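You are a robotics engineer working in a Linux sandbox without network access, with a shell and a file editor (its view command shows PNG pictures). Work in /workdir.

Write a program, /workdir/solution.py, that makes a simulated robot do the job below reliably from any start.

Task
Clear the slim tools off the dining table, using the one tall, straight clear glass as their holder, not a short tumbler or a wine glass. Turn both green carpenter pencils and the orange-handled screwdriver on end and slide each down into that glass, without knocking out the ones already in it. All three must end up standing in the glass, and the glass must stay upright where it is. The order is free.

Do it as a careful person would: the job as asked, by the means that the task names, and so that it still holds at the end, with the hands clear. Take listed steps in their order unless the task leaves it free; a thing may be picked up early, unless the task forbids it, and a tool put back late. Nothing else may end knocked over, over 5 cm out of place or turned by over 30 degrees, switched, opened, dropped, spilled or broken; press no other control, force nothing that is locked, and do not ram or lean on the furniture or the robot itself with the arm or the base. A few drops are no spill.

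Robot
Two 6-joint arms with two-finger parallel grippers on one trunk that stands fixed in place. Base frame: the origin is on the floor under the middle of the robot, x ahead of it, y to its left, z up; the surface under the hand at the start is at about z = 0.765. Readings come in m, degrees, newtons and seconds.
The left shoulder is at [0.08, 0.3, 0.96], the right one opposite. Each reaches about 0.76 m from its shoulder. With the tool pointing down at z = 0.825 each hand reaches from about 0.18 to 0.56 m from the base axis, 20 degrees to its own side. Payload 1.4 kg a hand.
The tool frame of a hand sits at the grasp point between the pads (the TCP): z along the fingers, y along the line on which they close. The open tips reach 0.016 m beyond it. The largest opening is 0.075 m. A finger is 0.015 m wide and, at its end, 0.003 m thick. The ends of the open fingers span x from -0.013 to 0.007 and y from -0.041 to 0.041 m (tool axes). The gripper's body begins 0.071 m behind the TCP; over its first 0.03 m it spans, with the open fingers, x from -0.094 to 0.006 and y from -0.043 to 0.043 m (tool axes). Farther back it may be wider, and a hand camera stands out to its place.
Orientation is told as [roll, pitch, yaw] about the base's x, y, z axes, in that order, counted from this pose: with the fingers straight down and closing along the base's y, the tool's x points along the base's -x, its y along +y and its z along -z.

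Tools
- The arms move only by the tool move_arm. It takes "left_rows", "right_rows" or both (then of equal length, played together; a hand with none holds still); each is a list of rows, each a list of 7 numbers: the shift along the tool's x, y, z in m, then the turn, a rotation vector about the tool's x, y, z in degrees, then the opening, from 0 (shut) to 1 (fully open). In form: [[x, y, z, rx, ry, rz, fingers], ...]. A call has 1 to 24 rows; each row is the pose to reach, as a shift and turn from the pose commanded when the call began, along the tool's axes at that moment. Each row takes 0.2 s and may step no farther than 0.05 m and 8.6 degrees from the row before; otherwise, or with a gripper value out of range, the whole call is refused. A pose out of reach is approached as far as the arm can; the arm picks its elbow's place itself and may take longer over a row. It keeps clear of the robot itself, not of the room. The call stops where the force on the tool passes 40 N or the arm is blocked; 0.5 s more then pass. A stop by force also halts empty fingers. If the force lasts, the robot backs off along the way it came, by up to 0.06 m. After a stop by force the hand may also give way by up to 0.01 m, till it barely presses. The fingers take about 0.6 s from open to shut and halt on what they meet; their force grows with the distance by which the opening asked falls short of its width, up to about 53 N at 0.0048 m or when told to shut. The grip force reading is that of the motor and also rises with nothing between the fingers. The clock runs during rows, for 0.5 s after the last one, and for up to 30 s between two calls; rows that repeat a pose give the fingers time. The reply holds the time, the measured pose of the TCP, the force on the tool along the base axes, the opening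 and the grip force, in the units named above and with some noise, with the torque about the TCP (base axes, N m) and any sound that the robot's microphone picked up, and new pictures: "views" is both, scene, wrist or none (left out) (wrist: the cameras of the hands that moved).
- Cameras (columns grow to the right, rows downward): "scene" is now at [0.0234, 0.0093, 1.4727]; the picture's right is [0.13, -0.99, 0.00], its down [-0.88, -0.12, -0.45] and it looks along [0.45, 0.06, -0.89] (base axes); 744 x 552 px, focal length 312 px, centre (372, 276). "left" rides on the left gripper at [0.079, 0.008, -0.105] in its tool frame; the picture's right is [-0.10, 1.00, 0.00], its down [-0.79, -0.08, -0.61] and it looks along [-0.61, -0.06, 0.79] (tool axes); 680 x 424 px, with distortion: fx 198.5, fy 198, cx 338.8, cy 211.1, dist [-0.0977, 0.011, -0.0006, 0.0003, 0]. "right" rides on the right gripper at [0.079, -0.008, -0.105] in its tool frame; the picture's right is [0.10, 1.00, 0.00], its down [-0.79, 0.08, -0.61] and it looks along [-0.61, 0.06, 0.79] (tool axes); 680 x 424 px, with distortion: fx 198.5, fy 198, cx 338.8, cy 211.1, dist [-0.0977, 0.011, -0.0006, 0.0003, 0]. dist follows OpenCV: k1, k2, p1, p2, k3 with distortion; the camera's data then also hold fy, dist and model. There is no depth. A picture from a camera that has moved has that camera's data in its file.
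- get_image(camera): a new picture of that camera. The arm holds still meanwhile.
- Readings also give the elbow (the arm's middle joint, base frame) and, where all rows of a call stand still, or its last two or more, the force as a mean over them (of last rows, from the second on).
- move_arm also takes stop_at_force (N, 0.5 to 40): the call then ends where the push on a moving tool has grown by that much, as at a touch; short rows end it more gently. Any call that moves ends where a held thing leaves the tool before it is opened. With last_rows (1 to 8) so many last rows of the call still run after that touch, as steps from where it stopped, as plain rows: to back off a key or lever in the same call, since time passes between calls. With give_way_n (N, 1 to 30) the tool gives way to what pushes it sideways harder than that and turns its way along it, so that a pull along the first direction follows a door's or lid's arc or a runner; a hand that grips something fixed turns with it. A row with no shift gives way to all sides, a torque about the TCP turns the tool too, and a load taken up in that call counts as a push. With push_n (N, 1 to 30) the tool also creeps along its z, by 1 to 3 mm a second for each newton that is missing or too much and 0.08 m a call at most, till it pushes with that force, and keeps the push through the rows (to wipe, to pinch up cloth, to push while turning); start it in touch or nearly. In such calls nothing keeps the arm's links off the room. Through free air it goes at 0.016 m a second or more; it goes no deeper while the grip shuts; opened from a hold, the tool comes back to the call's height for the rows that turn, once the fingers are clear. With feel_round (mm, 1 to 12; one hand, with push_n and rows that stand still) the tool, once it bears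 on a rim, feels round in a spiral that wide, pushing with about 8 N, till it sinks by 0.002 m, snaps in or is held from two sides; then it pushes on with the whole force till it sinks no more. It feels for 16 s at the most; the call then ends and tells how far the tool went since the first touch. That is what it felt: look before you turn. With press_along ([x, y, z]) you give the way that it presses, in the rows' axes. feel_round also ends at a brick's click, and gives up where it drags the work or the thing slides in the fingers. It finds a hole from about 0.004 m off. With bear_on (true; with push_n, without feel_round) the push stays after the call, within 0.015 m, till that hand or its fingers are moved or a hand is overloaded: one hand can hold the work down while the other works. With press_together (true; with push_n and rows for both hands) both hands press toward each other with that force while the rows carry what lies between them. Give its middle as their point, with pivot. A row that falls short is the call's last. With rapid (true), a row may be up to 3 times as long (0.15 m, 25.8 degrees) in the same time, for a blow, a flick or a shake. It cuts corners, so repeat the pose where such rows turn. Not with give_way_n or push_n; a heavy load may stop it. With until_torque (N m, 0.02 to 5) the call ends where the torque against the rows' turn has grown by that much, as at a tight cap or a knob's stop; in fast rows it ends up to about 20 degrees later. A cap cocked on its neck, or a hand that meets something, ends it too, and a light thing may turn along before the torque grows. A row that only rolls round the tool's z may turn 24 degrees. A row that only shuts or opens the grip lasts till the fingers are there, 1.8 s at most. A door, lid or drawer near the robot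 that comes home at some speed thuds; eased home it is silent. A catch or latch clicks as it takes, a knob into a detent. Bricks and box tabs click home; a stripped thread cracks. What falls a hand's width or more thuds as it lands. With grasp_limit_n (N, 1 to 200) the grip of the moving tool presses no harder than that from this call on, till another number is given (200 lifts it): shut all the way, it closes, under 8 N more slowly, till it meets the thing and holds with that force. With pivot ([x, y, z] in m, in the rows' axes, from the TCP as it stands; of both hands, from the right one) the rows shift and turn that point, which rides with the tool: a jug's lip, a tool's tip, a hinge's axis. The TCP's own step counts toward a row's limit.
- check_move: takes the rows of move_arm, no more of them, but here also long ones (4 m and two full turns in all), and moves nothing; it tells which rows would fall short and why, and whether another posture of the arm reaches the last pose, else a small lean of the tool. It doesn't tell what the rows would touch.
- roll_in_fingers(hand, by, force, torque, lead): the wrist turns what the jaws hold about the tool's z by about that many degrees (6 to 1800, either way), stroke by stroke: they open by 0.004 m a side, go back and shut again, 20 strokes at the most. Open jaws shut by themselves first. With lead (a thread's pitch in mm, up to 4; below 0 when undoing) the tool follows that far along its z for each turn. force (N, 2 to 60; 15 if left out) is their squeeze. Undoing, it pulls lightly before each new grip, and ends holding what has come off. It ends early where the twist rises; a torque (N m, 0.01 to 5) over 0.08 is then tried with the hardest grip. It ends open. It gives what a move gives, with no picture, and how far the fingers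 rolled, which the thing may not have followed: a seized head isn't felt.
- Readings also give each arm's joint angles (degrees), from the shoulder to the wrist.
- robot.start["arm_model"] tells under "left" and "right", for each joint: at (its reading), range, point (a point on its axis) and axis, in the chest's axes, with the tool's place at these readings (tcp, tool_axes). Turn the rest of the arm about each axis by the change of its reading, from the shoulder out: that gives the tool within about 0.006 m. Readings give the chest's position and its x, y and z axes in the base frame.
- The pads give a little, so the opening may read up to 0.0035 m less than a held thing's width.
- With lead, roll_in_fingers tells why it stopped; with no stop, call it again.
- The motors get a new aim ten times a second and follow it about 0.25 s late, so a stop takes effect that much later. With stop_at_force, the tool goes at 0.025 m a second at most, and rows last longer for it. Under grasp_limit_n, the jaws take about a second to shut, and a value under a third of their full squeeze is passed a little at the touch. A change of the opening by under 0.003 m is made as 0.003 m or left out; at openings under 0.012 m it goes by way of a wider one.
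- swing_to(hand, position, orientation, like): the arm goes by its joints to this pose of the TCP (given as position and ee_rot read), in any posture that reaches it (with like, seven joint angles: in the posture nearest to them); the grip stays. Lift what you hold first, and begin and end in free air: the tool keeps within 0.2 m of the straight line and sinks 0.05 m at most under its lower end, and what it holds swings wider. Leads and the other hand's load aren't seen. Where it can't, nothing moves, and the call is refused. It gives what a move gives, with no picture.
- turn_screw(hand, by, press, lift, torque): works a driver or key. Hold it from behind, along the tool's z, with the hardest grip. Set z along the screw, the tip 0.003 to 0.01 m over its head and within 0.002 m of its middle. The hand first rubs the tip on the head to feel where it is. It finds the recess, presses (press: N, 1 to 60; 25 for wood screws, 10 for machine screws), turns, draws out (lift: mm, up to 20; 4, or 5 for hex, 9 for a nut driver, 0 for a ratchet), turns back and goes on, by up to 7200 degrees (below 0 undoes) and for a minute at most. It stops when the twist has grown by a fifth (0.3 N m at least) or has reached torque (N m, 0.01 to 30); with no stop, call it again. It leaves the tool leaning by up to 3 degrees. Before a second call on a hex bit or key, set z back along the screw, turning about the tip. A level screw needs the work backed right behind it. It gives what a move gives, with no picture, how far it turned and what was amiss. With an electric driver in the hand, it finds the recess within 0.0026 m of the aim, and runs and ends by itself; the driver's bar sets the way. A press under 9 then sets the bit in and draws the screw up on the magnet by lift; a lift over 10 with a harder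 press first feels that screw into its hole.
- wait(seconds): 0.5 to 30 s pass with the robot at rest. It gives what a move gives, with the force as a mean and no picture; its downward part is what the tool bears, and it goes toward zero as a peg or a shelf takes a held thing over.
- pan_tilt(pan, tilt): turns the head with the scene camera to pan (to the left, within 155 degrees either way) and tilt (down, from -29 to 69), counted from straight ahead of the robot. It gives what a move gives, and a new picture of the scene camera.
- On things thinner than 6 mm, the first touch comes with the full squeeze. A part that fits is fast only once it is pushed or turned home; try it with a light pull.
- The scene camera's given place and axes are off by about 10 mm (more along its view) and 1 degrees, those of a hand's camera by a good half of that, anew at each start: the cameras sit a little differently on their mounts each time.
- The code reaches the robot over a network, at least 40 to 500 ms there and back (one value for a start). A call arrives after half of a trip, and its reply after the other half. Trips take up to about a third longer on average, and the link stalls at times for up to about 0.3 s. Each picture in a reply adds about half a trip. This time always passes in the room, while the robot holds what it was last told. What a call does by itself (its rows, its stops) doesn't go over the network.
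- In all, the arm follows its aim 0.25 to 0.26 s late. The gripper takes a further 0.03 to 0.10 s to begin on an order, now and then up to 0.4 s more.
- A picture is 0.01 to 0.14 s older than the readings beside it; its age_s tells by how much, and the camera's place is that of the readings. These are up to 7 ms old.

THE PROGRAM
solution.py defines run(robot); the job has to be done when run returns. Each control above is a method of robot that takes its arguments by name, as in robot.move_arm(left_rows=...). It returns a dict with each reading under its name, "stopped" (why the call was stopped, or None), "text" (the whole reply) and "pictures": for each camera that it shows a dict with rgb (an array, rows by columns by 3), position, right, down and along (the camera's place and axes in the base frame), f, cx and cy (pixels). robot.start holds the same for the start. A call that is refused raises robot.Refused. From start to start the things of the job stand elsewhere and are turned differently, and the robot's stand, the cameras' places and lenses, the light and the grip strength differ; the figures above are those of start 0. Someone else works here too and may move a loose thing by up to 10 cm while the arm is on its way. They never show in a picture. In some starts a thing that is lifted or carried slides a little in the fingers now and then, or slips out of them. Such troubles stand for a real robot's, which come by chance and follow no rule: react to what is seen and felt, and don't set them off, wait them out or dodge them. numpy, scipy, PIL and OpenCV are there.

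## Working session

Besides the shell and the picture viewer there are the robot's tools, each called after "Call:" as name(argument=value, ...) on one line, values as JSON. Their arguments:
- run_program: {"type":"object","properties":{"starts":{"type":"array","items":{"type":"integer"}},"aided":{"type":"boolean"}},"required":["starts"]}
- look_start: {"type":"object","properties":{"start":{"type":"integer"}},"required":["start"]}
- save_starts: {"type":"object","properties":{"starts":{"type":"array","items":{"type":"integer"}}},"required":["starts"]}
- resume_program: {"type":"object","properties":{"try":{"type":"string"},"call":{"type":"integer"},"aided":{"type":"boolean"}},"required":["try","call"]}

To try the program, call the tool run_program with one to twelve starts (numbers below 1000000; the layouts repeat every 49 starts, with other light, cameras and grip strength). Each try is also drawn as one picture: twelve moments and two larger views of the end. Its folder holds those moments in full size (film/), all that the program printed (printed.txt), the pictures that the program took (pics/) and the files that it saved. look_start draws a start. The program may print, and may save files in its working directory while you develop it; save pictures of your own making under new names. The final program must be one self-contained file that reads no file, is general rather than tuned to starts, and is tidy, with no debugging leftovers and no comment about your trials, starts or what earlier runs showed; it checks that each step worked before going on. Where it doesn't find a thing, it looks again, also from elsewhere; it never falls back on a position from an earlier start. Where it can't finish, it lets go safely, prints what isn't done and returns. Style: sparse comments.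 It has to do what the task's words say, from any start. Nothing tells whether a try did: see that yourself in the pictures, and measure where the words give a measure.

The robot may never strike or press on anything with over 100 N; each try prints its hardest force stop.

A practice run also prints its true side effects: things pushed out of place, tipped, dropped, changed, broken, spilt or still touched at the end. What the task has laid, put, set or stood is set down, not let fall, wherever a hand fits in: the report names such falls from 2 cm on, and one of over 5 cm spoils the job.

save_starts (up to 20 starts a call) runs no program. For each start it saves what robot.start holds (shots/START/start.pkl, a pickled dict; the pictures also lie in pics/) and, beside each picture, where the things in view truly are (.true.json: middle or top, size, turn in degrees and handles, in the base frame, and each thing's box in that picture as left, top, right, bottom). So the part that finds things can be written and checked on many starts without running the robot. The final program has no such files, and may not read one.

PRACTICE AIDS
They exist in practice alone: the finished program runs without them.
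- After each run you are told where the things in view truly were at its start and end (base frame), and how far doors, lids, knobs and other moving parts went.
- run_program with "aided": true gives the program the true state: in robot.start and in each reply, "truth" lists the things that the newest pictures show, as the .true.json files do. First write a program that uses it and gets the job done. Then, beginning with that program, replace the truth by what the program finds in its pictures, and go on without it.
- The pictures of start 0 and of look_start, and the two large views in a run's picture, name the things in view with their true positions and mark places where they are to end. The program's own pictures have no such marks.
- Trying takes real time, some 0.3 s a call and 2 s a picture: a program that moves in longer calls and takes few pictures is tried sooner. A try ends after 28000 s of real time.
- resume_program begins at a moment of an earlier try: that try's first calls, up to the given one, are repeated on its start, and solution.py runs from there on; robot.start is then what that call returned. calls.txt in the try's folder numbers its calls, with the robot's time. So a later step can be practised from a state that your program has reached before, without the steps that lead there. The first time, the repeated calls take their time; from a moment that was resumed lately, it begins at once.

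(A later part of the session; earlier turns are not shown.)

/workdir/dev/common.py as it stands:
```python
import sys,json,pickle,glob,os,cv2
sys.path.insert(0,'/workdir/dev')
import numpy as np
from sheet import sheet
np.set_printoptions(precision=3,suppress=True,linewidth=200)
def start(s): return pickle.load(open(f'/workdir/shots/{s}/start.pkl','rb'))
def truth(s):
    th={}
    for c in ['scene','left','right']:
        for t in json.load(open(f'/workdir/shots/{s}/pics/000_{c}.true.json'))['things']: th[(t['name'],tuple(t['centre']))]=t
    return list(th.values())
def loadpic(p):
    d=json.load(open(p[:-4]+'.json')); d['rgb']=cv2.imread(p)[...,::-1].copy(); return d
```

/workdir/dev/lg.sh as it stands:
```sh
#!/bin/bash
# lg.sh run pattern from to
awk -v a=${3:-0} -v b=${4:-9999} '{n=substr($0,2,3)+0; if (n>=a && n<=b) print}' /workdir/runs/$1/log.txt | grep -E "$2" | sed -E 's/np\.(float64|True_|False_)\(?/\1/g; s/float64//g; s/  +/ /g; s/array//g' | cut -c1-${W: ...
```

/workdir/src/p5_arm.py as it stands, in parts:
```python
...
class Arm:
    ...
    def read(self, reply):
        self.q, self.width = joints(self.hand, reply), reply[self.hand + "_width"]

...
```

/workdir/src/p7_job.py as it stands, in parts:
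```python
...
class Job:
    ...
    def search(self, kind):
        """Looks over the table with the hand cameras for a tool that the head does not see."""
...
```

View /workdir/runs/026_start81/film.png

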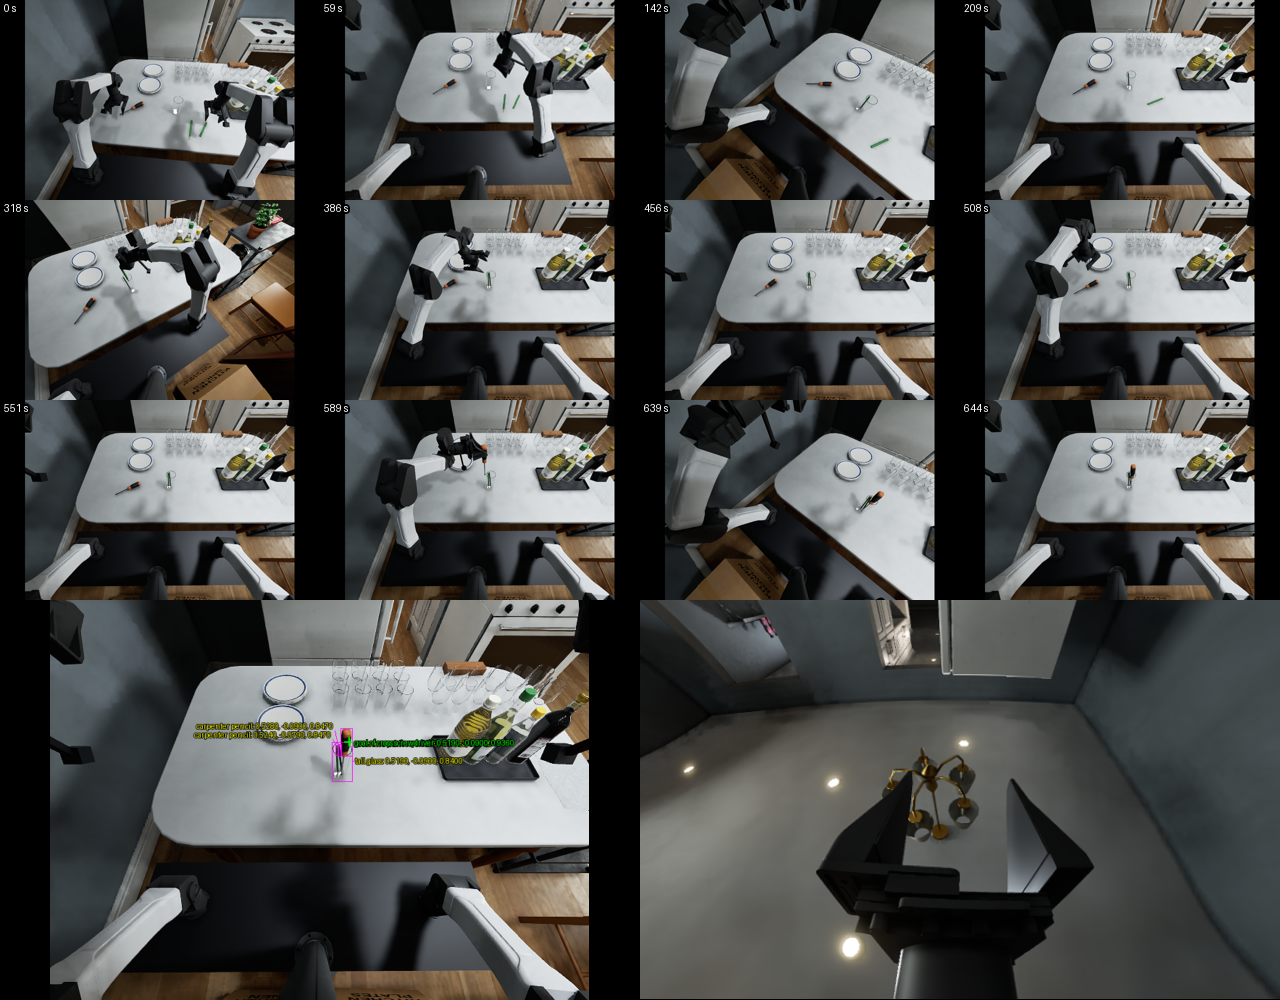

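```bash
cd /workdir; W=210 dev/lg.sh 026_start82 "." 195 300 | grep -v -E "fingertip|route|rim |lying|look scene" | head -130
```

```text
[195 468.9] look left {'glass', 'screwdriver 3'} | screwdriver 3: [ -1. -16.] -3d | glass [-12. -17.]
[195 468.9] PLAN screwdriver 3 Plan(cost=3.035180620525749), hand='left', grip=Grip(at=0.055, side=-1, tilt=20, lean=0, skew=0, cost=0.3333333333333333), target=(([0.2879, 0.0479, 0.7805]), ([0.7071, 0.7071, 0.
[196 477.7] move l [0.286 0.09 0.846] lag [1.7 1. 3.4] q [-31. 37. 4. 67. -12. -43.] w 0.0609 F [-1.4, 0.7, 1.9] 
[198 480.7] look left {'screwdriver 3'} | screwdriver 3: [ -1. -16.] -3d | glass [-12. -17.]
[199 483.2] move l [0.287 0.089 0.803] lag [2.6 0.7 3.2] q [-31. 42. 6. 60. -12. -43.] w 0.0609 F [-2.6, 2.3, 2.2] 
[201 486.2] look left {'screwdriver 3'} | screwdriver 3: [ -1. -16.] -3d | glass [-11. -17.]
[202 488.6] move l [0.286 0.091 0.785] lag [2. 0.7 3. ] q [-31. 44. 7. 57. -12. -42.] w 0.0609 F [-0.1, 0.2, 0.4] 
[202 488.6] touch 0.0 0.1899
[203 489.9] move l [0.286 0.09 0.785] lag [1.7 1.5 5.6] q [-31. 44. 7. 57. -12. -42.] w 0.0609 F [-3.5, 2.4, 4.0] 
[203 489.9] touch 0.003 3.1899
[204 491.6] move l [0.286 0.089 0.785] lag [ 2.2 -0. 5.5] q [-31. 44. 7. 56. -13. -42.] w 0.0313 F [-0.5, 0.9, 3.9] 
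[204 491.6] hold [ 57.4 5.7 0. -160.1 0. ] mid err [ -0. -17. -1.] true tilt 4 yaw 10.0 mine tilt 0 yaw 5 [0.438, -0.075, 0.84] 0
[205 493.5] move l [0.288 0.087 0.843] lag [-0.9 3. -7.5] q [-31. 38. 3. 67. -13. -42.] w 0.0313 F [0.6, 0.4, -2.9] 
[206 496.8] move l [0.333 0.107 0.842] lag [ 0.6 1.4 -5.3] q [-20. 32. 13. 56. -18. -72.] w 0.0313 F [3.9, -2.1, -2.3] 
[209 499.7] blade scene 0.0924 67 True
[209 499.7] held scene [ True False] [[-15.0, 2.0, -3.0], [-39.0, 6.0, -8.0]]
[209 499.7] blade scene 0.156 65 False
[209 499.7] blade left 0.0521 51 False
[209 499.7] blade left 0.0834 15 False
[209 499.7] fit line [9.7)]
[209 499.7] fit line []
[209 499.7] fit marks 0.0
[209 499.7] hold [ 56.6 3. 1.8 -182.1 5.3] mid err [ -2. -11. -19.] true tilt 5 yaw 50.0 mine tilt 21 yaw 51 [0.438, -0.075, 0.84] 0
[209 499.7] look both (True, True) | glass [-11. -18.]
[210 503.8] move l [0.33 0.103 0.796] lag [-0.1 0.9 -3.2] q [-29. 28. 24. 40. 2. -83.] w 0.0313 F [2.2, -1.0, -1.5] 
[211 505.3] move l [0.33 0.104 0.793] lag [ 2. -1.3 15.3] q [-29. 29. 24. 39. 2. -82.] w 0.0313 F [0.6, 3.0, 7.0] 
[211 505.3] touch 0.0 12.6696
[212 507.1] move l [0.33 0.106 0.788] lag [ 2.3 0.6 13.5] q [-29. 29. 24. 38. 2. -82.] w 0.0311 F [0.3, 2.6, 9.3] 
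[212 507.1] touch 0.003 10.8877
[213 508.8] move l [0.331 0.105 0.788] lag [ 2.6 0.2 16.5] q [-29. 29. 24. 38. 2. -82.] w 0.0311 F [-0.4, 3.0, 9.7] 
[213 508.8] touch 0.006 13.9379
[214 510.5] move l [0.332 0.104 0.78 ] lag [ 3.6 -0.8 8.2] q [-29. 31. 24. 36. 2. -82.] w 0.0609 F [-1.9, 2.7, 5.8] 
[215 512.4] move l [0.331 0.105 0.84 ] lag [-3.2 3. -5.8] q [-29. 23. 20. 49. 2. -82.] w 0.0611 F [0.0, 2.0, -1.8] 
[216 516.5] move l [0.429 0.174 1.11 ] lag [ -0.9 0.7 -10.2] q [-16. -7. 4. 43. 1. -32.] w 0.0611 F [-1.1, -0.4, -2.8] 
[217 520.3] move l [0.299 0.3 1.388] lag [ 0.6 -1.4 -0.1] q [ -1. -40. 0. 25. 1. -0.] w 0.0611 F [-0.7, 2.4, 2.5] 
[220 526.8] PLACED screwdriver 6 [0.3178 0.094 0.7805]
[220 526.8] PLAN screwdriver 6 Plan(cost=0.39383795210745476), hand='left', grip=Grip(at=0.05, side=1, tilt=25, lean=0, skew=0, cost=0.0), target=None)
[221 535.4] move l [0.4 0.171 0.989] lag [ 2.2 -1.4 3.6] q [-30. 4. 11. 50. 10. 40.] w 0.075 F [1.2, 0.5, 1.5] 
[224 539.0] look left {'glass', 'screwdriver 6'} | screwdriver 6: [ 4. -17.] -3d | glass [-11. -18.]
[224 539.0] PLAN screwdriver 6 Plan(cost=0.3927814161947517), hand='left', grip=Grip(at=0.05, side=1, tilt=25, lean=0, skew=0, cost=0.0), target=None)
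[225 544.3] move l [0.313 0.113 0.845] lag [-1.6 2.8 0.6] q [-56. 29. 20. 52. 24. 65.] w 0.0609 F [-1.0, 2.8, 1.3] 
[227 547.2] look left {'screwdriver 6'} | screwdriver 6: [ 3. -18.] -3d | glass [-11. -17.]
[228 549.7] move l [0.313 0.11 0.801] lag [ 1.9 -2.2 2.2] q [-56. 35. 22. 44. 24. 65.] w 0.0609 F [-0.5, 2.9, 2.6] 
[230 552.6] look left {'screwdriver 6'} | screwdriver 6: [ 3. -18.] -4d | glass [-11. -17.]
[231 554.8] move l [0.311 0.11 0.784] lag [ 2.1 -2.5 1.5] q [-56. 37. 23. 40. 24. 66.] w 0.0609 F [-0.4, -0.4, 2.0] 
[231 554.8] touch 0.0 -0.546
[232 556.1] move l [0.311 0.11 0.783] lag [ 2.9 -3.2 3.7] q [-57. 37. 24. 39. 24. 65.] w 0.0609 F [0.7, -0.8, 2.3] 
[232 556.1] touch 0.003 1.8012
[233 557.6] move l [0.312 0.11 0.783] lag [ 3.4 -2.2 7.6] q [-57. 37. 24. 39. 24. 65.] w 0.0609 F [-0.3, 0.5, 5.9] 
[233 557.6] touch 0.006 4.983
[234 559.3] move l [0.311 0.11 0.783] lag [ 3. -1.4 7.3] q [-57. 37. 24. 39. 25. 65.] w 0.0328 F [-0.6, 1.1, 4.4] 
[234 559.3] hold [46.7 -6.7 0. 25.2 0. ] mid err [ 3. -18. -1.] true tilt 42 yaw 54.0 mine tilt 0 yaw 48 [0.438, -0.075, 0.84] 0
[235 561.2] move l [0.311 0.111 0.84 ] lag [-0.9 3.7 -6.7] q [-57. 29. 22. 50. 25. 65.] w 0.0328 F [0.4, 0.0, -3.3] 
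[235 561.2] heading -67.5 0.392
[236 565.3] move l [0.336 0.084 0.919] lag [-2.9 3. -6.9] q [-43. 9. 19. 44. 1. 39.] w 0.033 F [-0.1, -0.9, -2.2] 
[237 568.9] move l [ 0.406 -0.019 1.094] lag [-4.3 3.6 -9.5] q [-34. 6. 2. 24. -27. 8.] w 0.033 F [-3.4, 2.3, -3.7] 
[240 571.9] blade scene 0.1333 21 True
[240 571.9] blade scene 0.1074 96 True
[240 571.9] blade scene 0.1806 43 True
[240 571.9] held scene [ True True] [[-3.0, -36.0, 8.0], [-6.0, -76.0, 64.0]]
[240 571.9] blade left 0.0628 12 False
[240 571.9] blade left 0.0643 36 True
[240 571.9] held left [ True True] [[-31.0, -9.0, 10.0], [11.0, 1.0, 71.0]]
[240 571.9] blade left 0.0846 61 False
[240 571.9] fit line [10.3)]
[240 571.9] fit line [385.0)]
[240 571.9] fit marks 3.8
[240 571.9] hold [38.2 -2. -0.6 56.7 -0.2] mid err [ -9. -13. -4.] true tilt 112 yaw -65.0 mine tilt 60 yaw -69 [0.438, -0.075, 0.84] 0
[240 571.9] look both (True, True) | glass [-11. -17.]
[240 571.9] heading -180.0 inf
[240 571.9] SETBACK the screwdriver cannot be brought to the glass as it is held
[241 575.2] move l [ 0.407 -0.019 1.094] lag [-3.4 4. -9.5] q [-34. 6. 2. 24. -27. 8.] w 0.033 F [-4.1, 1.5, -2.7] 
[241 575.2] heading -180.0 inf
[241 575.2] SETBACK the screwdriver cannot be brought to the glass as it is held
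[242 576.9] move l [ 0.407 -0.019 1.094] lag [-3.4 4. -9.5] q [-34. 6. 2. 24. -27. 8.] w 0.033 F [-3.4, 1.6, -3.1] 
[242 576.9] heading -180.0 inf
[242 576.9] SETBACK the screwdriver cannot be brought to the glass as it is held
[243 578.4] move l [ 0.407 -0.019 1.094] lag [-3.4 4. -9.5] q [-34. 6. 2. 24. -27. 8.] w 0.033 F [-3.6, 1.8, -2.2] 
[244 583.7] move l [0.393 0.025 1.012] lag [-1.7 2.2 -3.2] q [-50. 16. -5. 49. 18. 39.] w 0.033 F [-2.5, 3.0, -2.4] 
[245 587.6] move l [0.352 0.042 0.841] lag [-1.6 -0.4 -4.7] q [-62. 51. -7. 64. 41. 58.] w 0.0325 F [-0.9, 3.3, 0.3] 
[248 590.5] blade left 0.3 81 True
[248 590.5] held left [ True True] [[-2.0, -10.0, 2.0], [-5.0, -9.0, 2.0]]
[248 590.5] blade left 0.054 59 True
[248 590.5] fit line []
[248 590.5] fit line [5.0)]
[248 590.5] fit marks 0.7
[248 590.5] hold [43.2 -0.1 3.3 57.3 -0.6] mid err [ -3. -20. -1.] true tilt 24 yaw 49.0 mine tilt 14 yaw 46 [0.438, -0.075, 0.84] 0
[248 590.5] look both (True, True) | glass [-11. -17.]
[249 593.8] move l [0.356 0.054 0.807] lag [-1.3 -4.4 2.3] q [-61. 55. -5. 59. 43. 59.] w 0.0325 F [-1.2, -0.8, 2.2] 
[250 595.4] move l [0.357 0.056 0.801] lag [ 1.5 -0.9 16.5] q [-61. 57. -4. 59. 44. 59.] w 0.0325 F [-1.0, 1.8, 7.2] 
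[250 595.4] touch 0.0 13.7384
[251 597.2] move l [0.358 0.055 0.801] lag [ 0.7 1.1 19.1] q [-61. 57. -5. 59. 44. 59.] w 0.0325 F [-1.7, -1.3, 6.1] 
[251 597.2] touch 0.003 16.6874
[252 598.9] move l [0.357 0.055 0.801] lag [-0.1 1.3 19.6] q [-61. 57. -5. 59. 44. 59.] w 0.0611 F [-3.1, 0.8, 8.2] 
[253 601.1] move l [0.358 0.057 0.858] lag [-0.7 1.8 -8.3] q [-61. 49. -5. 67. 44. 60.] w 0.0615 F [-1.1, 1.1, -2.0] 
[254 606.3] move l [0.42 0.168 1.068] lag [-0.1 0.4 -6.1] q [-32. 7. -6. 59. 20. 30.] w 0.0615 F [-0.8, -1.2, -1.5] 
[255 611.1] move l [0.3 0.298 1.385] lag [ 1.9 -2.1 0. ] q [ -2. -41. 0. 25. 2. -0.] w 0.0615 F [-0.1, 2.3, 2.6] 
[258 617.9] PLACED screwdriver 7 [0.3663 0.0371 0.7805]
[258 617.9] PLAN screwdriver 7 Plan(cost=0.4142812944394426), hand='left', grip=Grip(at=0.05, side=1, tilt=25, lean=0, skew=0, cost=0.0), target=None)
[259 626.3] move l [0.393 0.128 0.995] lag [ 3.4 -1.3 4.6] q [-37. 8. 6. 52. 13. 37.] w 0.075 F [0.5, -0.5, 2.2] 
[262 629.8] look left {'glass', 'screwdriver 7'} | screwdriver 7: [ -3. -17.] -2d | glass [-11. -17.]
[262 629.8] PLAN screwdriver 7 Plan(cost=0.4144202856106475), hand='left', grip=Grip(at=0.05, side=1, tilt=25, lean=0, skew=0, cost=0.0), target=None)
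[263 635.3] move l [0.363 0.056 0.847] lag [-0.6 0.9 1.9] q [-55. 41. -1. 59. 24. 69.] w 0.0609 F [-2.3, 4.6, -0.9] 
[265 638.1] look left {'screwdriver 7'} | screwdriver 7: [ -3. -17.] -2d | glass [-11. -17.]
[266 640.6] move l [0.364 0.054 0.804] lag [ 1.7 -2.3 5.7] q [-55. 46. 1. 51. 25. 70.] w 0.0609 F [0.3, 0.1, 2.3] 
[268 643.5] look left {'screwdriver 7'} | screwdriver 7: [ -3. -18.] -2d | glass [-11. -17.]
[269 645.8] move l [0.361 0.054 0.785] lag [ 1.1 -2.6 5.4] q [-55. 48. 2. 48. 25. 70.] w 0.0609 F [0.4, 0.5, 1.5] 
[269 645.8] touch 0.0 -0.562
[270 647.1] move l [0.363 0.054 0.783] lag [ 1.3 -3.4 7.3] q [-55. 48. 2. 48. 25. 70.] w 0.0609 F [-2.4, 2.3, 2.8] 
[270 647.1] touch 0.003 0.9742
[271 648.5] move l [0.363 0.054 0.783] lag [ 2.3 -3.1 10.7] q [-55. 48. 2. 48. 25. 70.] w 0.0609 F [-1.0, 1.6, 4.5] 
[271 648.5] touch 0.006 4.0164
[272 650.2] move l [0.362 0.054 0.783] lag [ 1.7 -3. 10.6] q [-55. 48. 2. 48. 25. 70.] w 0.0328 F [-1.7, 2.0, 5.5] 
[272 650.2] hold [47.2 -7.7 0. 25.5 0. ] mid err [ -4. -17. -0.] true tilt 1 yaw 49.0 mine tilt 0 yaw 46 [0.438, -0.075, 0.84] 0
[273 652.1] move l [0.363 0.054 0.838] lag [-1. 1.5 -8. ] q [-55. 42. -1. 58. 25. 70.] w 0.0328 F [-1.1, 0.2, -2.8] 
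[273 652.1] heading -67.5 0.4158
[274 656.2] move l [0.365 0.056 0.931] lag [-1.5 -0.5 -5.5] q [-45. 17. 7. 48. 5. 37.] w 0.0328 F [3.2, -3.5, -1.0] 
[275 659.7] move l [ 0.405 -0.018 1.094] lag [-3.7 4.4 -8.5] q [-34. 5. 2. 24. -27. 9.] w 0.0328 F [-3.7, 2.4, -2.2] 
[278 662.5] blade scene 0.1233 15 False
[278 662.5] blade scene 0.0673 63 False
[278 662.5] blade scene 0.2993 70 True
[278 662.5] held scene [ True True] [[-1.0, -8.0, -13.0], [-2.0, -18.0, -0.0]]
[278 662.5] blade left 0.1827 42 False
[278 662.5] held left [ True False] [[-2.0, -0.0, -0.0], [3.0, -0.0, 40.0]]
[278 662.5] blade left 0.0568 51 False
[278 662.5] held left [ True False] [[-29.0, -9.0, 10.0], [6.0, 1.0, 48.0]]
[278 662.5] fit line [0.7)]
[278 662.5] fit line [2.2), 270.4)]
[278 662.5] fit marks 2.0
[278 662.5] fit marks 1.1
```

```bash
cd /workdir; W=200 dev/lg.sh 026_start81 "route" 175 181; cat > dev/slips.py <<'EOF'
import glob,re,sys,collections
rows=[]
for d in sorted(glob.glob('/workdir/runs/02[3-9]_*')+glob.glob('/workdir/runs/03*_*')):
    try: L=open(d+'/log.txt').read().splitlines()
    except: continue
    plan=None; state=None
    for i,l in enumerate(L):
        m=re.search(r"PLAN (\w+) \d+ .*at=([\d.]+), side=(-?\d), tilt=(-?\d+), lean=(-?\d+), skew=(-?\d+).*target=(None)?",l)
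        if m: plan=m.groups(); state='plan'
        if state=='plan' and ' touch ' in l: state='touch'
        if state=='touch' and re.search(r'\] +hold',l):
            hold=re.search(r'hold \[([^\]]*)\]',l).group(1).split()
            out='ok'
            for k in L[i+1:]:
                if 'RELEASE' in k or 'PLAN' in k: break
                if 'SETBACK' in k:
                    out=k.split('SETBACK')[1][:200]; out=re.sub(r'the \w+ arm was stopped: stopped in|\(.*?\)|; the comm.*','',out); break
            rows.append((d[-11:],l[1:4],plan,hold,out)); state=None
c=collections.Counter((r[2][0],abs(int(r[2][4])),r[4]) for r in rows)
for k in sorted(c): print(k,c[k])
for r in rows:
    if r[4]!='ok' and r[2][0]=='screwdriver': print(r)
EOF
python3 dev/slips.py
```

```text
[178 389.5] route left gap 0.042 ends 0.042 0.0476
[180 395.6] route left gap 0.0228 ends 0.0485 0.0228
('pencil', 0, '  row 13 : the held thing left the tool') 1
('pencil', 0, '  row 5 : the held thing left the tool') 6
('pencil', 0, '  row 6 : the held thing left the tool') 2
('pencil', 0, ' the pencil is not in line with the glass') 2
('pencil', 0, 'ok') 120
('pencil', 8, 'ok') 3
('screwdriver', 0, '  row 5 : the held thing left the tool') 3
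('screwdriver', 0, '  row 7 : the held thing left the tool') 1
('screwdriver', 0, ' the screwdriver cannot be brought to the glass as it is held') 1
('screwdriver', 0, ' the screwdriver is not in line with the glass') 2
('screwdriver', 0, 'ok') 53
('screwdriver', 12, '  row 1 : the held thing left the tool') 1
('screwdriver', 12, '  row 10 : the held thing left the tool') 2
('screwdriver', 12, '  row 5 : the held thing left the tool') 4
('screwdriver', 12, 'ok') 11
('023_start24', '178', ('screwdriver', '0.05', '1', '25', '0', '0', 'None'), ['46.7', '-6.3', '0.', '24.7', '0.'], '  row 7 : the held thing left the tool')
('023_start25', '147', ('screwdriver', '0.05', '1', '-5', '12', '0', 'None'), ['51.3', '-1.6', '0.', '-4.9', '0.'], '  row 5 : the held thing left the tool')
('023_start38', '182', ('screwdriver', '0.05', '1', '15', '-12', '0', 'None'), ['47.5', '1.6', '0.', '15.', '0.'], '  row 10 : the held thing left the tool')
('024_start54', '173', ('screwdriver', '0.05', '1', '25', '0', '0', 'None'), ['46.3', '-5.5', '0.', '25.', '0.'], '  row 5 : the held thing left the tool')
('024_start59', '165', ('screwdriver', '0.05', '1', '5', '12', '0', 'None'), ['49.2', '-6.', '0.', '5.', '0.'], '  row 10 : the held thing left the tool')
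('025_start61', '150', ('screwdriver', '0.05', '1', '25', '0', '0', 'None'), ['47.7', '-7.9', '0.', '25.4', '0.'], ' the screwdriver is not in line with the glass')
('026_start74', '162', ('screwdriver', '0.05', '1', '-5', '12', '0', 'None'), ['50.6', '-3.6', '0.', '-5.1', '0.'], '  row 5 : the held thing left the tool')
('026_start76', '157', ('screwdriver', '0.055', '1', '-35', '0', '0', None), ['61.2', '-9.8', '0.', '-34.6', '0.'], '  row 5 : the held thing left the tool')
('026_start76', '180', ('screwdriver', '0.055', '1', '-20', '-12', '0', None), ['57.4', '-3.9', '0.', '-20.1', '0.'], '  row 5 : the held thing left the tool')
('026_start81', '200', ('screwdriver', '0.05', '1', '-5', '0', '0', 'None'), ['49.4', '-6.5', '0.', '-5.3', '0.'], '  row 5 : the held thing left the tool')
('026_start81', '220', ('screwdriver', '0.05', '1', '-5', '-12', '0', 'None'), ['50.1', '1.', '0.', '-5.', '0.'], '  row 1 : the held thing left the tool')
('026_start81', '245', ('screwdriver', '0.05', '1', '5', '-12', '0', 'None'), ['47.', '-0.3', '0.', '4.3', '0.'], '  row 5 : the held thing left the tool')
('026_start82', '234', ('screwdriver', '0.05', '1', '25', '0', '0', 'None'), ['46.7', '-6.7', '0.', '25.2', '0.'], ' the screwdriver cannot be brought to the glass as it is held')
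('026_start82', '272', ('screwdriver', '0.05', '1', '25', '0', '0', 'None'), ['47.2', '-7.7', '0.', '25.5', '0.'], ' the screwdriver is not in line with the glass')
```

```bash
cd /workdir; export OMP_NUM_THREADS=1; W=210 dev/lg.sh 026_start82 "." 278 300 | grep -v -E "fingertip|route|rim |lying|look scene" | head -60; cat dev/t21.py; cd dev; python3 t21.py 026_start82 209 240 248 278 291
```

```text
[278 662.5] blade scene 0.1233 15 False
[278 662.5] blade scene 0.0673 63 False
[278 662.5] blade scene 0.2993 70 True
[278 662.5] held scene [ True True] [[-1.0, -8.0, -13.0], [-2.0, -18.0, -0.0]]
[278 662.5] blade left 0.1827 42 False
[278 662.5] held left [ True False] [[-2.0, -0.0, -0.0], [3.0, -0.0, 40.0]]
[278 662.5] blade left 0.0568 51 False
[278 662.5] held left [ True False] [[-29.0, -9.0, 10.0], [6.0, 1.0, 48.0]]
[278 662.5] fit line [0.7)]
[278 662.5] fit line [2.2), 270.4)]
[278 662.5] fit marks 2.0
[278 662.5] fit marks 1.1
[278 662.5] hold [43.7 -7.4 -1.8 32.2 0.8] mid err [ -6. -16. -3.] true tilt 90 yaw 152.0 mine tilt 85 yaw -68 [0.438, -0.075, 0.84] 0
[278 662.5] look both (True, True) | glass [-11. -16.]
[278 662.5] heading -60.0 0.1482
[278 662.5] entry [ 0. -17.] [-5. -9.] 1.6818
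[279 667.0] move l [ 0.426 -0.075 1.109] lag [-1.4 2.2 -5.8] q [-41. 16. -14. 27. -15. 2.] w 0.0328 F [-3.0, 3.2, -4.5] 
[282 670.0] blade scene 0.1106 32 True
[282 670.0] blade scene 0.3 77 True
[282 670.0] held scene [ True True] [[1.0, 2.0, -4.0], [0.0, 1.0, 1.0]]
[282 670.0] blade left 0.199 54 False
[282 670.0] held left [ True False] [[0.0, 0.0, 2.0], [-3.0, 1.0, 30.0]]
[282 670.0] blade left 0.0906 58 True
[282 670.0] held left [ True True] [[-44.0, -17.0, 14.0], [1.0, 5.0, 51.0]]
[282 670.0] fit line [0.9)]
[282 670.0] fit line [1.1), 580.4)]
[282 670.0] fit marks 0.7
[282 670.0] fit marks 0.3
[282 670.0] hold [44.6 -8.1 -1.2 31.9 -0.2] mid err [ -9. -16. -3.] true tilt 89 yaw 143.0 mine tilt 86 yaw -76 [0.438, -0.075, 0.84] 0
[282 670.0] look both (True, True) | glass [-11. -16.]
[283 673.5] move l [ 0.425 -0.072 1.089] lag [ -0.1 1.7 -13.9] q [-41. 15. -8. 23. -14. 3.] w 0.0323 F [5.0, -2.8, 1.1] 
[284 674.9] move l [ 0.427 -0.074 1.082] lag [ 0.7 2.9 -10.9] q [-41. 15. -6. 20. -14. 2.] w 0.0323 F [2.9, -1.7, 1.8] 
[284 674.9] down 0.917 2.0966
[284 674.9] hold [44.6 -8.1 -1.2 31.9 -0.2] mid err [-10. -15. -3.] true tilt 89 yaw 83.0 mine tilt 86 yaw -62 [0.438, -0.075, 0.84] 0
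[285 676.4] move l [ 0.426 -0.076 1.071] lag [-0.4 3.1 -4.9] q [-42. 15. -3. 18. -14. 2.] w 0.0323 F [0.2, 1.2, -1.4] 
[285 676.4] down 0.905 3.0974
[285 676.4] hold [44.6 -8.1 -1.2 31.9 -0.2] mid err [-11. -17. -2.] true tilt 89 yaw 72.0 mine tilt 86 yaw -56 [0.438, -0.075, 0.84] 0
[286 678.0] move l [ 0.426 -0.077 1.054] lag [-1.7 3.5 -0.9] q [-42. 15. 0. 14. -14. 2.] w 0.0323 F [3.1, -2.3, 2.3] 
[286 678.0] down 0.893 -1.8063
[286 678.0] hold [44.6 -8.1 -1.2 31.9 -0.2] mid err [-11. -16. -2.] true tilt 89 yaw 77.0 mine tilt 86 yaw -56 [0.438, -0.075, 0.84] 0
[287 679.5] move l [ 0.429 -0.077 1.042] lag [-0.9 2.6 -2.4] q [-41. 16. 2. 12. -14. 2.] w 0.0323 F [-0.8, -0.2, 0.8] 
[287 679.5] down 0.881 -1.4743
[287 679.5] hold [44.6 -8.1 -1.2 31.9 -0.2] mid err [-10. -15. -3.] true tilt 89 yaw 89.0 mine tilt 86 yaw -62 [0.438, -0.075, 0.84] 0
[288 680.8] move l [ 0.427 -0.077 1.032] lag [-1.2 3.7 -2.2] q [-42. 16. 4. 10. -14. 2.] w 0.0323 F [0.4, -1.0, 1.8] 
[288 680.8] down 0.869 0.1099
[288 680.8] hold [44.6 -8.1 -1.2 31.9 -0.2] mid err [-11. -16. -3.] true tilt 89 yaw 89.0 mine tilt 86 yaw -61 [0.438, -0.075, 0.84] 0
[291 683.6] blade scene 0.1231 23 True
[291 683.6] blade scene 0.1189 36 True
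[291 683.6] held scene [ True True] [[-1.0, -8.0, -3.0], [-5.0, -20.0, 45.0]]
[291 683.6] blade left 0.225 53 False
[291 683.6] held left [ True False] [[5.0, 2.0, 2.0], [-1.0, 2.0, 31.0]]
[291 683.6] blade left 0.0917 71 False
[291 683.6] blade left 0.069 65 False
[291 683.6] fit line [11.9)]
[291 683.6] fit line [11.8)]
[291 683.6] fit marks 6.9
[291 683.6] fit marks 0.0
[291 683.6] hold [44.4 -8.3 0.7 43.2 -1.7] mid err [ -5. -26. -1.] true tilt 88 yaw 90.0 mine tilt 75 yaw -65 [0.438, -0.075, 0.84] 0
[291 683.6] look both (True, True) | glass [-11. -17.]
[291 683.6] SETBACK the screwdriver is not in line with the glass
import sys; sys.path.insert(0,'/workdir/dev')
from replay import *
import io,contextlib
run=sys.argv[1]; ims=[]
for c in map(int,sys.argv[2:]):
    with contextlib.redirect_stdout(io.StringIO()): S,job,R=replay(run,c+1)
    for cc in (c,c+1):
        if not R[cc-1].get('pictures'): continue
        v=view(S,job,R,cc)
        p,A=job.pose(job.carried.arm); h=job.hold(); P=np.array([p+A@h.point(a) for a in np.linspace(0,h.shape.length,9)])
        rim=job.room.glass+S.RIM*S.UP+0.031*S.level(np.linspace(0,6.28,16))
        ctr=v.project(P[6]); k=5 if v.camera=='scene' else 2.5; hw=int(250/k); x0,y0=np.maximum(ctr.astype(int)-hw,0)
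        im=crop(run,[cc],k=k,box=(x0,y0,x0+2*hw,y0+2*hw))[0]
        def dots(P,col):
            for q in v.project(P): cv2.circle(im,tuple(((q-(x0,y0)+0.5)*k).astype(int).tolist()),2,col,-1)
        dots(P,(255,0,0)); dots(rim,(255,0,255))
        T=[t for t in R[cc-1].get('truth',[]) if job.carried.kind in t['name']]; G=[t for t in R[cc-1].get('truth',[]) if t['name']=='tall glass']
        if T and G: dots(np.array([t['centre'] for t in T])+(job.room.glass-G[0]['centre'])*(1,1,0),(0,255,255))
        ims.append(im)
save(ims,min(4,len(ims)))
```

```bash
cd /workdir/dev; export OMP_NUM_THREADS=1; python3 t21.py 026_start82 208 239 277 290; python3 -c "
from PIL import Image; print(Image.open('a.png').size)"
```

```text
(2000, 1000)
```

View /workdir/dev/a.png

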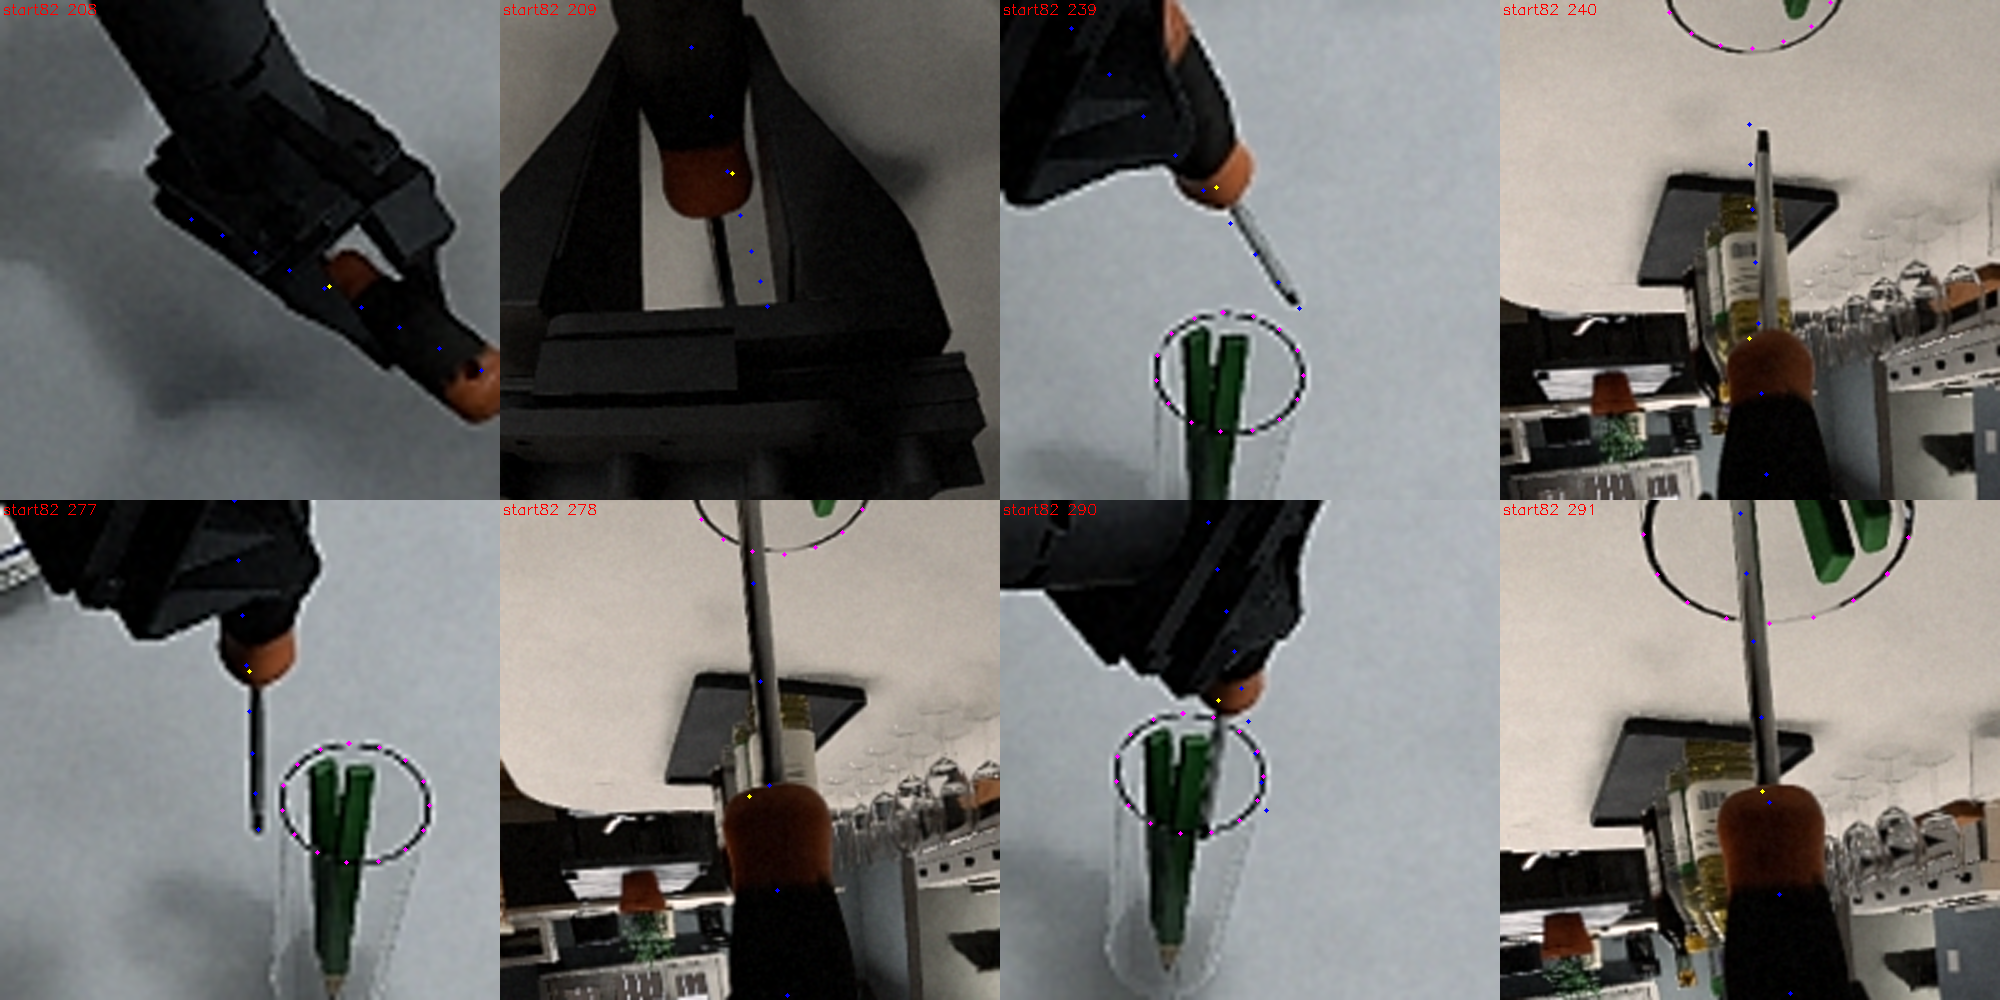

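```bash
cd /workdir; cat >> dev/slips.py <<'EOF'
print()
for r in sorted(rows,key=lambda r:(r[2][0],abs(int(r[2][4])),float(r[3][1]))):
    if r[2][0]=='screwdriver' and r[2][4]!='0': print(r[0],r[1],r[2][1:6],r[3][:2],r[4])
print(sorted((float(r[3][1]),r[2][3],r[4][:8]) for r in rows if r[2][0]=='screwdriver' and r[2][4]=='0'))
EOF
sed -i "s#'/workdir/runs/02\[3-9\]_\*'#'/workdir/runs/02[0-9]_*'#" dev/slips.py; python3 dev/slips.py | sed -n '/^$/,$p'; cat dev/t22.py; cat dev/t10.py
```

```text
025_start67 197 ('0.05', '1', '5', '-12', '0') ['48.2', '-12.9'] ok
024_start59 165 ('0.05', '1', '5', '12', '0') ['49.2', '-6.']   row 10 : the held thing left the tool
026_start74 184 ('0.05', '1', '-5', '12', '0') ['48.5', '-5.2'] ok
024_start50 244 ('0.05', '1', '-5', '-12', '0') ['50.2', '-4.3'] ok
026_start76 180 ('0.055', '1', '-20', '-12', '0') ['57.4', '-3.9']   row 5 : the held thing left the tool
026_start74 162 ('0.05', '1', '-5', '12', '0') ['50.6', '-3.6']   row 5 : the held thing left the tool
023_start25 168 ('0.05', '1', '-5', '12', '0') ['48.3', '-3.2'] ok
024_start57 178 ('0.05', '1', '5', '-12', '0') ['50.1', '-3.'] ok
023_start32 186 ('0.05', '1', '-5', '-12', '0') ['50.', '-2.3'] ok
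024_start60 147 ('0.05', '1', '5', '12', '0') ['49.2', '-2.'] ok
023_start25 147 ('0.05', '1', '-5', '12', '0') ['51.3', '-1.6']   row 5 : the held thing left the tool
023_start38 204 ('0.05', '1', '5', '-12', '0') ['48.5', '-1.6'] ok
026_start81 245 ('0.05', '1', '5', '-12', '0') ['47.', '-0.3']   row 5 : the held thing left the tool
025_start65 145 ('0.05', '1', '5', '12', '0') ['49.6', '0.3'] ok
026_start81 220 ('0.05', '1', '-5', '-12', '0') ['50.1', '1.']   row 1 : the held thing left the tool
023_start38 182 ('0.05', '1', '15', '-12', '0') ['47.5', '1.6']   row 10 : the held thing left the tool
025_start64 156 ('0.05', '1', '25', '-12', '0') ['47.8', '1.8'] ok
025_start63 224 ('0.055', '-1', '0', '-12', '0') ['52.7', '2.5'] ok
[(-11.5, '5', 'ok'), (-11.3, '5', 'ok'), (-10.9, '15', 'ok'), (-10.2, '5', 'ok'), (-10.1, '-20', 'ok'), (-9.8, '-35', '  row 5 '), (-9.8, '-35', 'ok'), (-8.3, '5', 'ok'), (-8.1, '-5', 'ok'), (-7.9, '25', ' the scr'), (-7.7, '15', 'ok'), (-7.7, '25', ' the scr'), (-7.5, '-5', 'ok'), (-7.5, '15', 'ok'), (-7.5, '15', 'ok'), (-7.5, '25', 'ok'), (-7.1, '-20', 'ok'), (-7.1, '25', 'ok'), (-7.0, '25', 'ok'), (-6.9, '15', 'ok'), (-6.9, '25', 'ok'), (-6.7, '25', ' the scr'), (-6.7, '25', 'ok'), (-6.6, '15', 'ok'), (-6.5, '-5', '  row 5 '), (-6.3, '25', '  row 7 '), (-5.5, '25', '  row 5 '), (-5.4, '25', 'ok'), (-5.4, '25', 'ok'), (-5.3, '25', 'ok'), (-4.8, '-45', 'ok'), (-4.4, '25', 'ok'), (-4.4, '25', 'ok'), (-4.3, '25', 'ok'), (-4.3, '25', 'ok'), (-4.1, '25', 'ok'), (-3.9, '25', 'ok'), (-3.8, '25', 'ok'), (-3.8, '25', 'ok'), (-3.6, '-45', 'ok'), (-3.6, '25', 'ok'), (-3.3, '15', 'ok'), (-3.2, '25', 'ok'), (-3.0, '25', 'ok'), (-3.0, '25', 'ok'), (-2.8, '25', 'ok'), (-2.8, '25', 'ok'), (-2.5, '25', 'ok'), (-2.5, '25', 'ok'), (-1.0, '25', 'ok'), (4.2, '20',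 'ok'), (4.4, '20', 'ok'), (5.0, '0', 'ok'), (5.7, '20', 'ok'), (6.4, '0', 'ok'), (6.6, '0', 'ok'), (6.9, '0', 'ok'), (6.9, '0', 'ok'), (7.4, '0', 'ok'), (7.7, '0', 'ok'), (8.3, '0', 'ok'), (8.3, '0', 'ok')]
import sys; sys.path.insert(0,'/workdir/dev')
from replay import *
import io,contextlib,re,copy
N=load('/workdir/solution.py'); N._T['log']=open(os.devnull,'w')
ims=[]
for run in sys.argv[1:]:
    log=open(f'/workdir/runs/{run}/log.txt').read()
    looks=[int(x) for x in re.findall(r'\[\s*(\d+)[^\]]*\]\s+look both',log)]
    grip=[int(x) for x in re.findall(r'\[\s*(\d+)[^\]]*\]\s+touch',log)][-1]
    looks=[c for c in looks if c>grip]
    cache=f'/workdir/dev/cache/{run}_sd.pkl'
    with contextlib.redirect_stdout(io.StringIO()): S,job,R=replay(run,looks[0]-2)
    job.__class__=N.Job; job.belief.__class__=N.Belief
    out=[]
    for i,c in enumerate(looks):
        vs=sorted([view(N,job,R,c-1),view(N,job,R,c)],key=lambda v:v.camera!='scene')
        arm=job.carried.arm; arm.q=vs[0].q[arm.hand]
        [job.see_glass(v) for v in vs]; job.refresh()
        job.belief.loosen('hold',(1 if i<len(looks)-2 else 0.3)*np.array(N.PLAY['screwdriver']))
        N._T['log']=io.StringIO(); job.see_held(vs); txt=N._T['log'].getvalue()
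        p,A=job.pose(arm); h=job.hold(); mid=p+A@h.point(0.102); w=A@h.way
        T=[t for t in R[c-1].get('truth',[]) if 'screwd' in t['name']]; G=[t for t in R[c-1].get('truth',[]) if t['name']=='tall glass']
        old=re.findall(r'\[\s*%d [^\]]*\]\s+hold (\[[^\]]*\])'%c,log)
        if T and G: print(run[4:],c,'rel err',((mid-job.room.glass-T[0]['centre']+np.array(G[0]['centre'])*(1,1,0))*1000).round(0),'hold',(h.state*[1000,1000,1000,57.3,57.3]).round(1),'old',re.sub(' +',' ',old[0]) if old else '',re.findall(r'held (\w+ \[[^\]]*\])',txt))
        if i>=len(looks)-2:
            v=job.belief.correct(vs[0]); cc=c-1 if 'scene' in R[c-2]['pictures'] else c
            P=np.array([p+A@h.point(a) for a in np.linspace(0,h.shape.length,9)])
            rim=job.room.glass+S.RIM*S.UP+0.031*S.level(np.linspace(0,6.28,16))
            ctr=v.project(P[6]); k=4; hw=40; x0,y0=np.maximum(ctr.astype(int)-hw,0)
            im=crop(run,[cc],k=k,box=(x0,y0,x0+2*hw,y0+2*hw))[0]
            for Q,col in ((P,(255,0,0)),(rim,(255,0,255))):
                for q in v.project(Q): cv2.circle(im,tuple(((q-(x0,y0)+0.5)*k).astype(int).tolist()),2,col,-1)
            ims.append(im)
save(ims,6,os.environ.get('OUT','/workdir/dev/a.png'))
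import os,sys; os.chdir('/tmp'); sys.path.insert(0,'/workdir'); sys.path.insert(0,'/workdir/dev')
from common import *
import solution as S, time, types
S._T['log']=open(os.devnull,'w')
for s in ([int(a) for a in sys.argv[1:]] or range(40)):
    st=start(s); th=truth(s)
    job=S.Job(types.SimpleNamespace(start=st)); r=job.room
    tall=np.zeros(r.cells.shape[:2],bool)
    for t in th:
        if 'bottle' in t['name']: tall|=r.disc(t['centre'],0.05)
    r.prisms=[(r.distances(tall),1.08)]; r.inland=np.ones(tall.shape); r.free=np.minimum(r.distances(tall),r.cells[...,0]-0.17)
    job.belief.reset('glass',[t for t in th if t['name']=='tall glass'][0]['centre'][:2],0.01); r.glass=np.zeros(3)
    for t in th:
        for k in S.SHAPES:
            if k in t['name']:
                tool=S.Tool(k,f'{k}{len(job.tools)}'); w=S.level(np.radians(t['yaw'])); mid=t['centre']+w*(np.mean(tool.shape.marks)-tool.shape.length/2)
                job.belief.reset(tool.name,[mid[0],mid[1],np.radians(t['yaw'])],0.01); job.tools.append(tool)
    job.refresh(); out=[]; t0=time.time()
    for tool in sorted(job.tools,key=lambda t:t.kind):
        p=job.planner.plan(tool,*tool.line(job.belief))
        out.append(f"{tool.kind[0]} {p.cost:4.1f} "+(f"{p.hand[0]} {p.grip.at:.3f} {p.grip.side:+d} {p.grip.tilt:3.0f} {p.grip.lean} {p.grip.skew} {'RELAY' if p.target else '     '}" if p.hand else '-'))
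    print(s,' | '.join(out),f'{time.time()-t0:.1f}s')
```

```bash
cd /workdir; export OMP_NUM_THREADS=1; rm -rf src_v3; cp -r src src_v3; nproc; cd dev; (python3 t10.py | sed 's/.*| s/s/' > /tmp/plan_old.txt) ; cat -n /tmp/plan_old.txt | awk '{ if ($3>2.0 || $8!=0) print }'
```

```text
1
     1	s  3.1 l 0.055 -1   0 0 0 RELAY 8.5s
     2	s  2.9 l 0.050 +1  -5 -12 0       9.4s
     3	s  2.7 l 0.055 -1   0 0 0 RELAY 18.1s
     5	s  2.9 l 0.055 +1 -20 0 0 RELAY 13.0s
     6	s  3.2 l 0.055 -1   0 0 0 RELAY 9.3s
     8	s  4.3 r 0.050 +1   5 0 0       5.6s
     9	s  4.2 l 0.050 +1   5 -12 0       6.1s
    11	s  3.7 l 0.050 +1   5 12 0       0.9s
    12	s  3.7 l 0.050 +1   5 12 0       0.8s
    15	s  3.1 l 0.055 -1   0 -12 0 RELAY 13.0s
    16	s  1.1 l 0.050 +1  25 -12 0       0.9s
    19	s  2.1 l 0.050 +1   5 -12 0       10.2s
    20	s  2.8 l 0.055 -1   0 0 0 RELAY 9.6s
    25	s  6.8 l 0.135 +1 -45 0 0 RELAY 7.4s
    26	s  3.4 l 0.050 +1  -5 12 0       5.2s
    27	s  4.0 r 0.050 +1  15 -12 0       5.3s
    28	s  3.7 r 0.055 +1 -20 0 0 RELAY 6.6s
    30	s  4.0 l 0.055 +1 -35 0 0 RELAY 7.0s
    32	s  2.7 l 0.055 -1   0 0 0 RELAY 7.7s
    33	s  2.1 l 0.050 +1  -5 0 0       3.7s
    34	s  3.0 l 0.055 -1  20 0 0 RELAY 12.3s
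    37	s  4.0 l 0.055 -1   0 0 0 RELAY 15.6s
    39	s  1.6 l 0.050 +1  15 -12 0       5.1s
```

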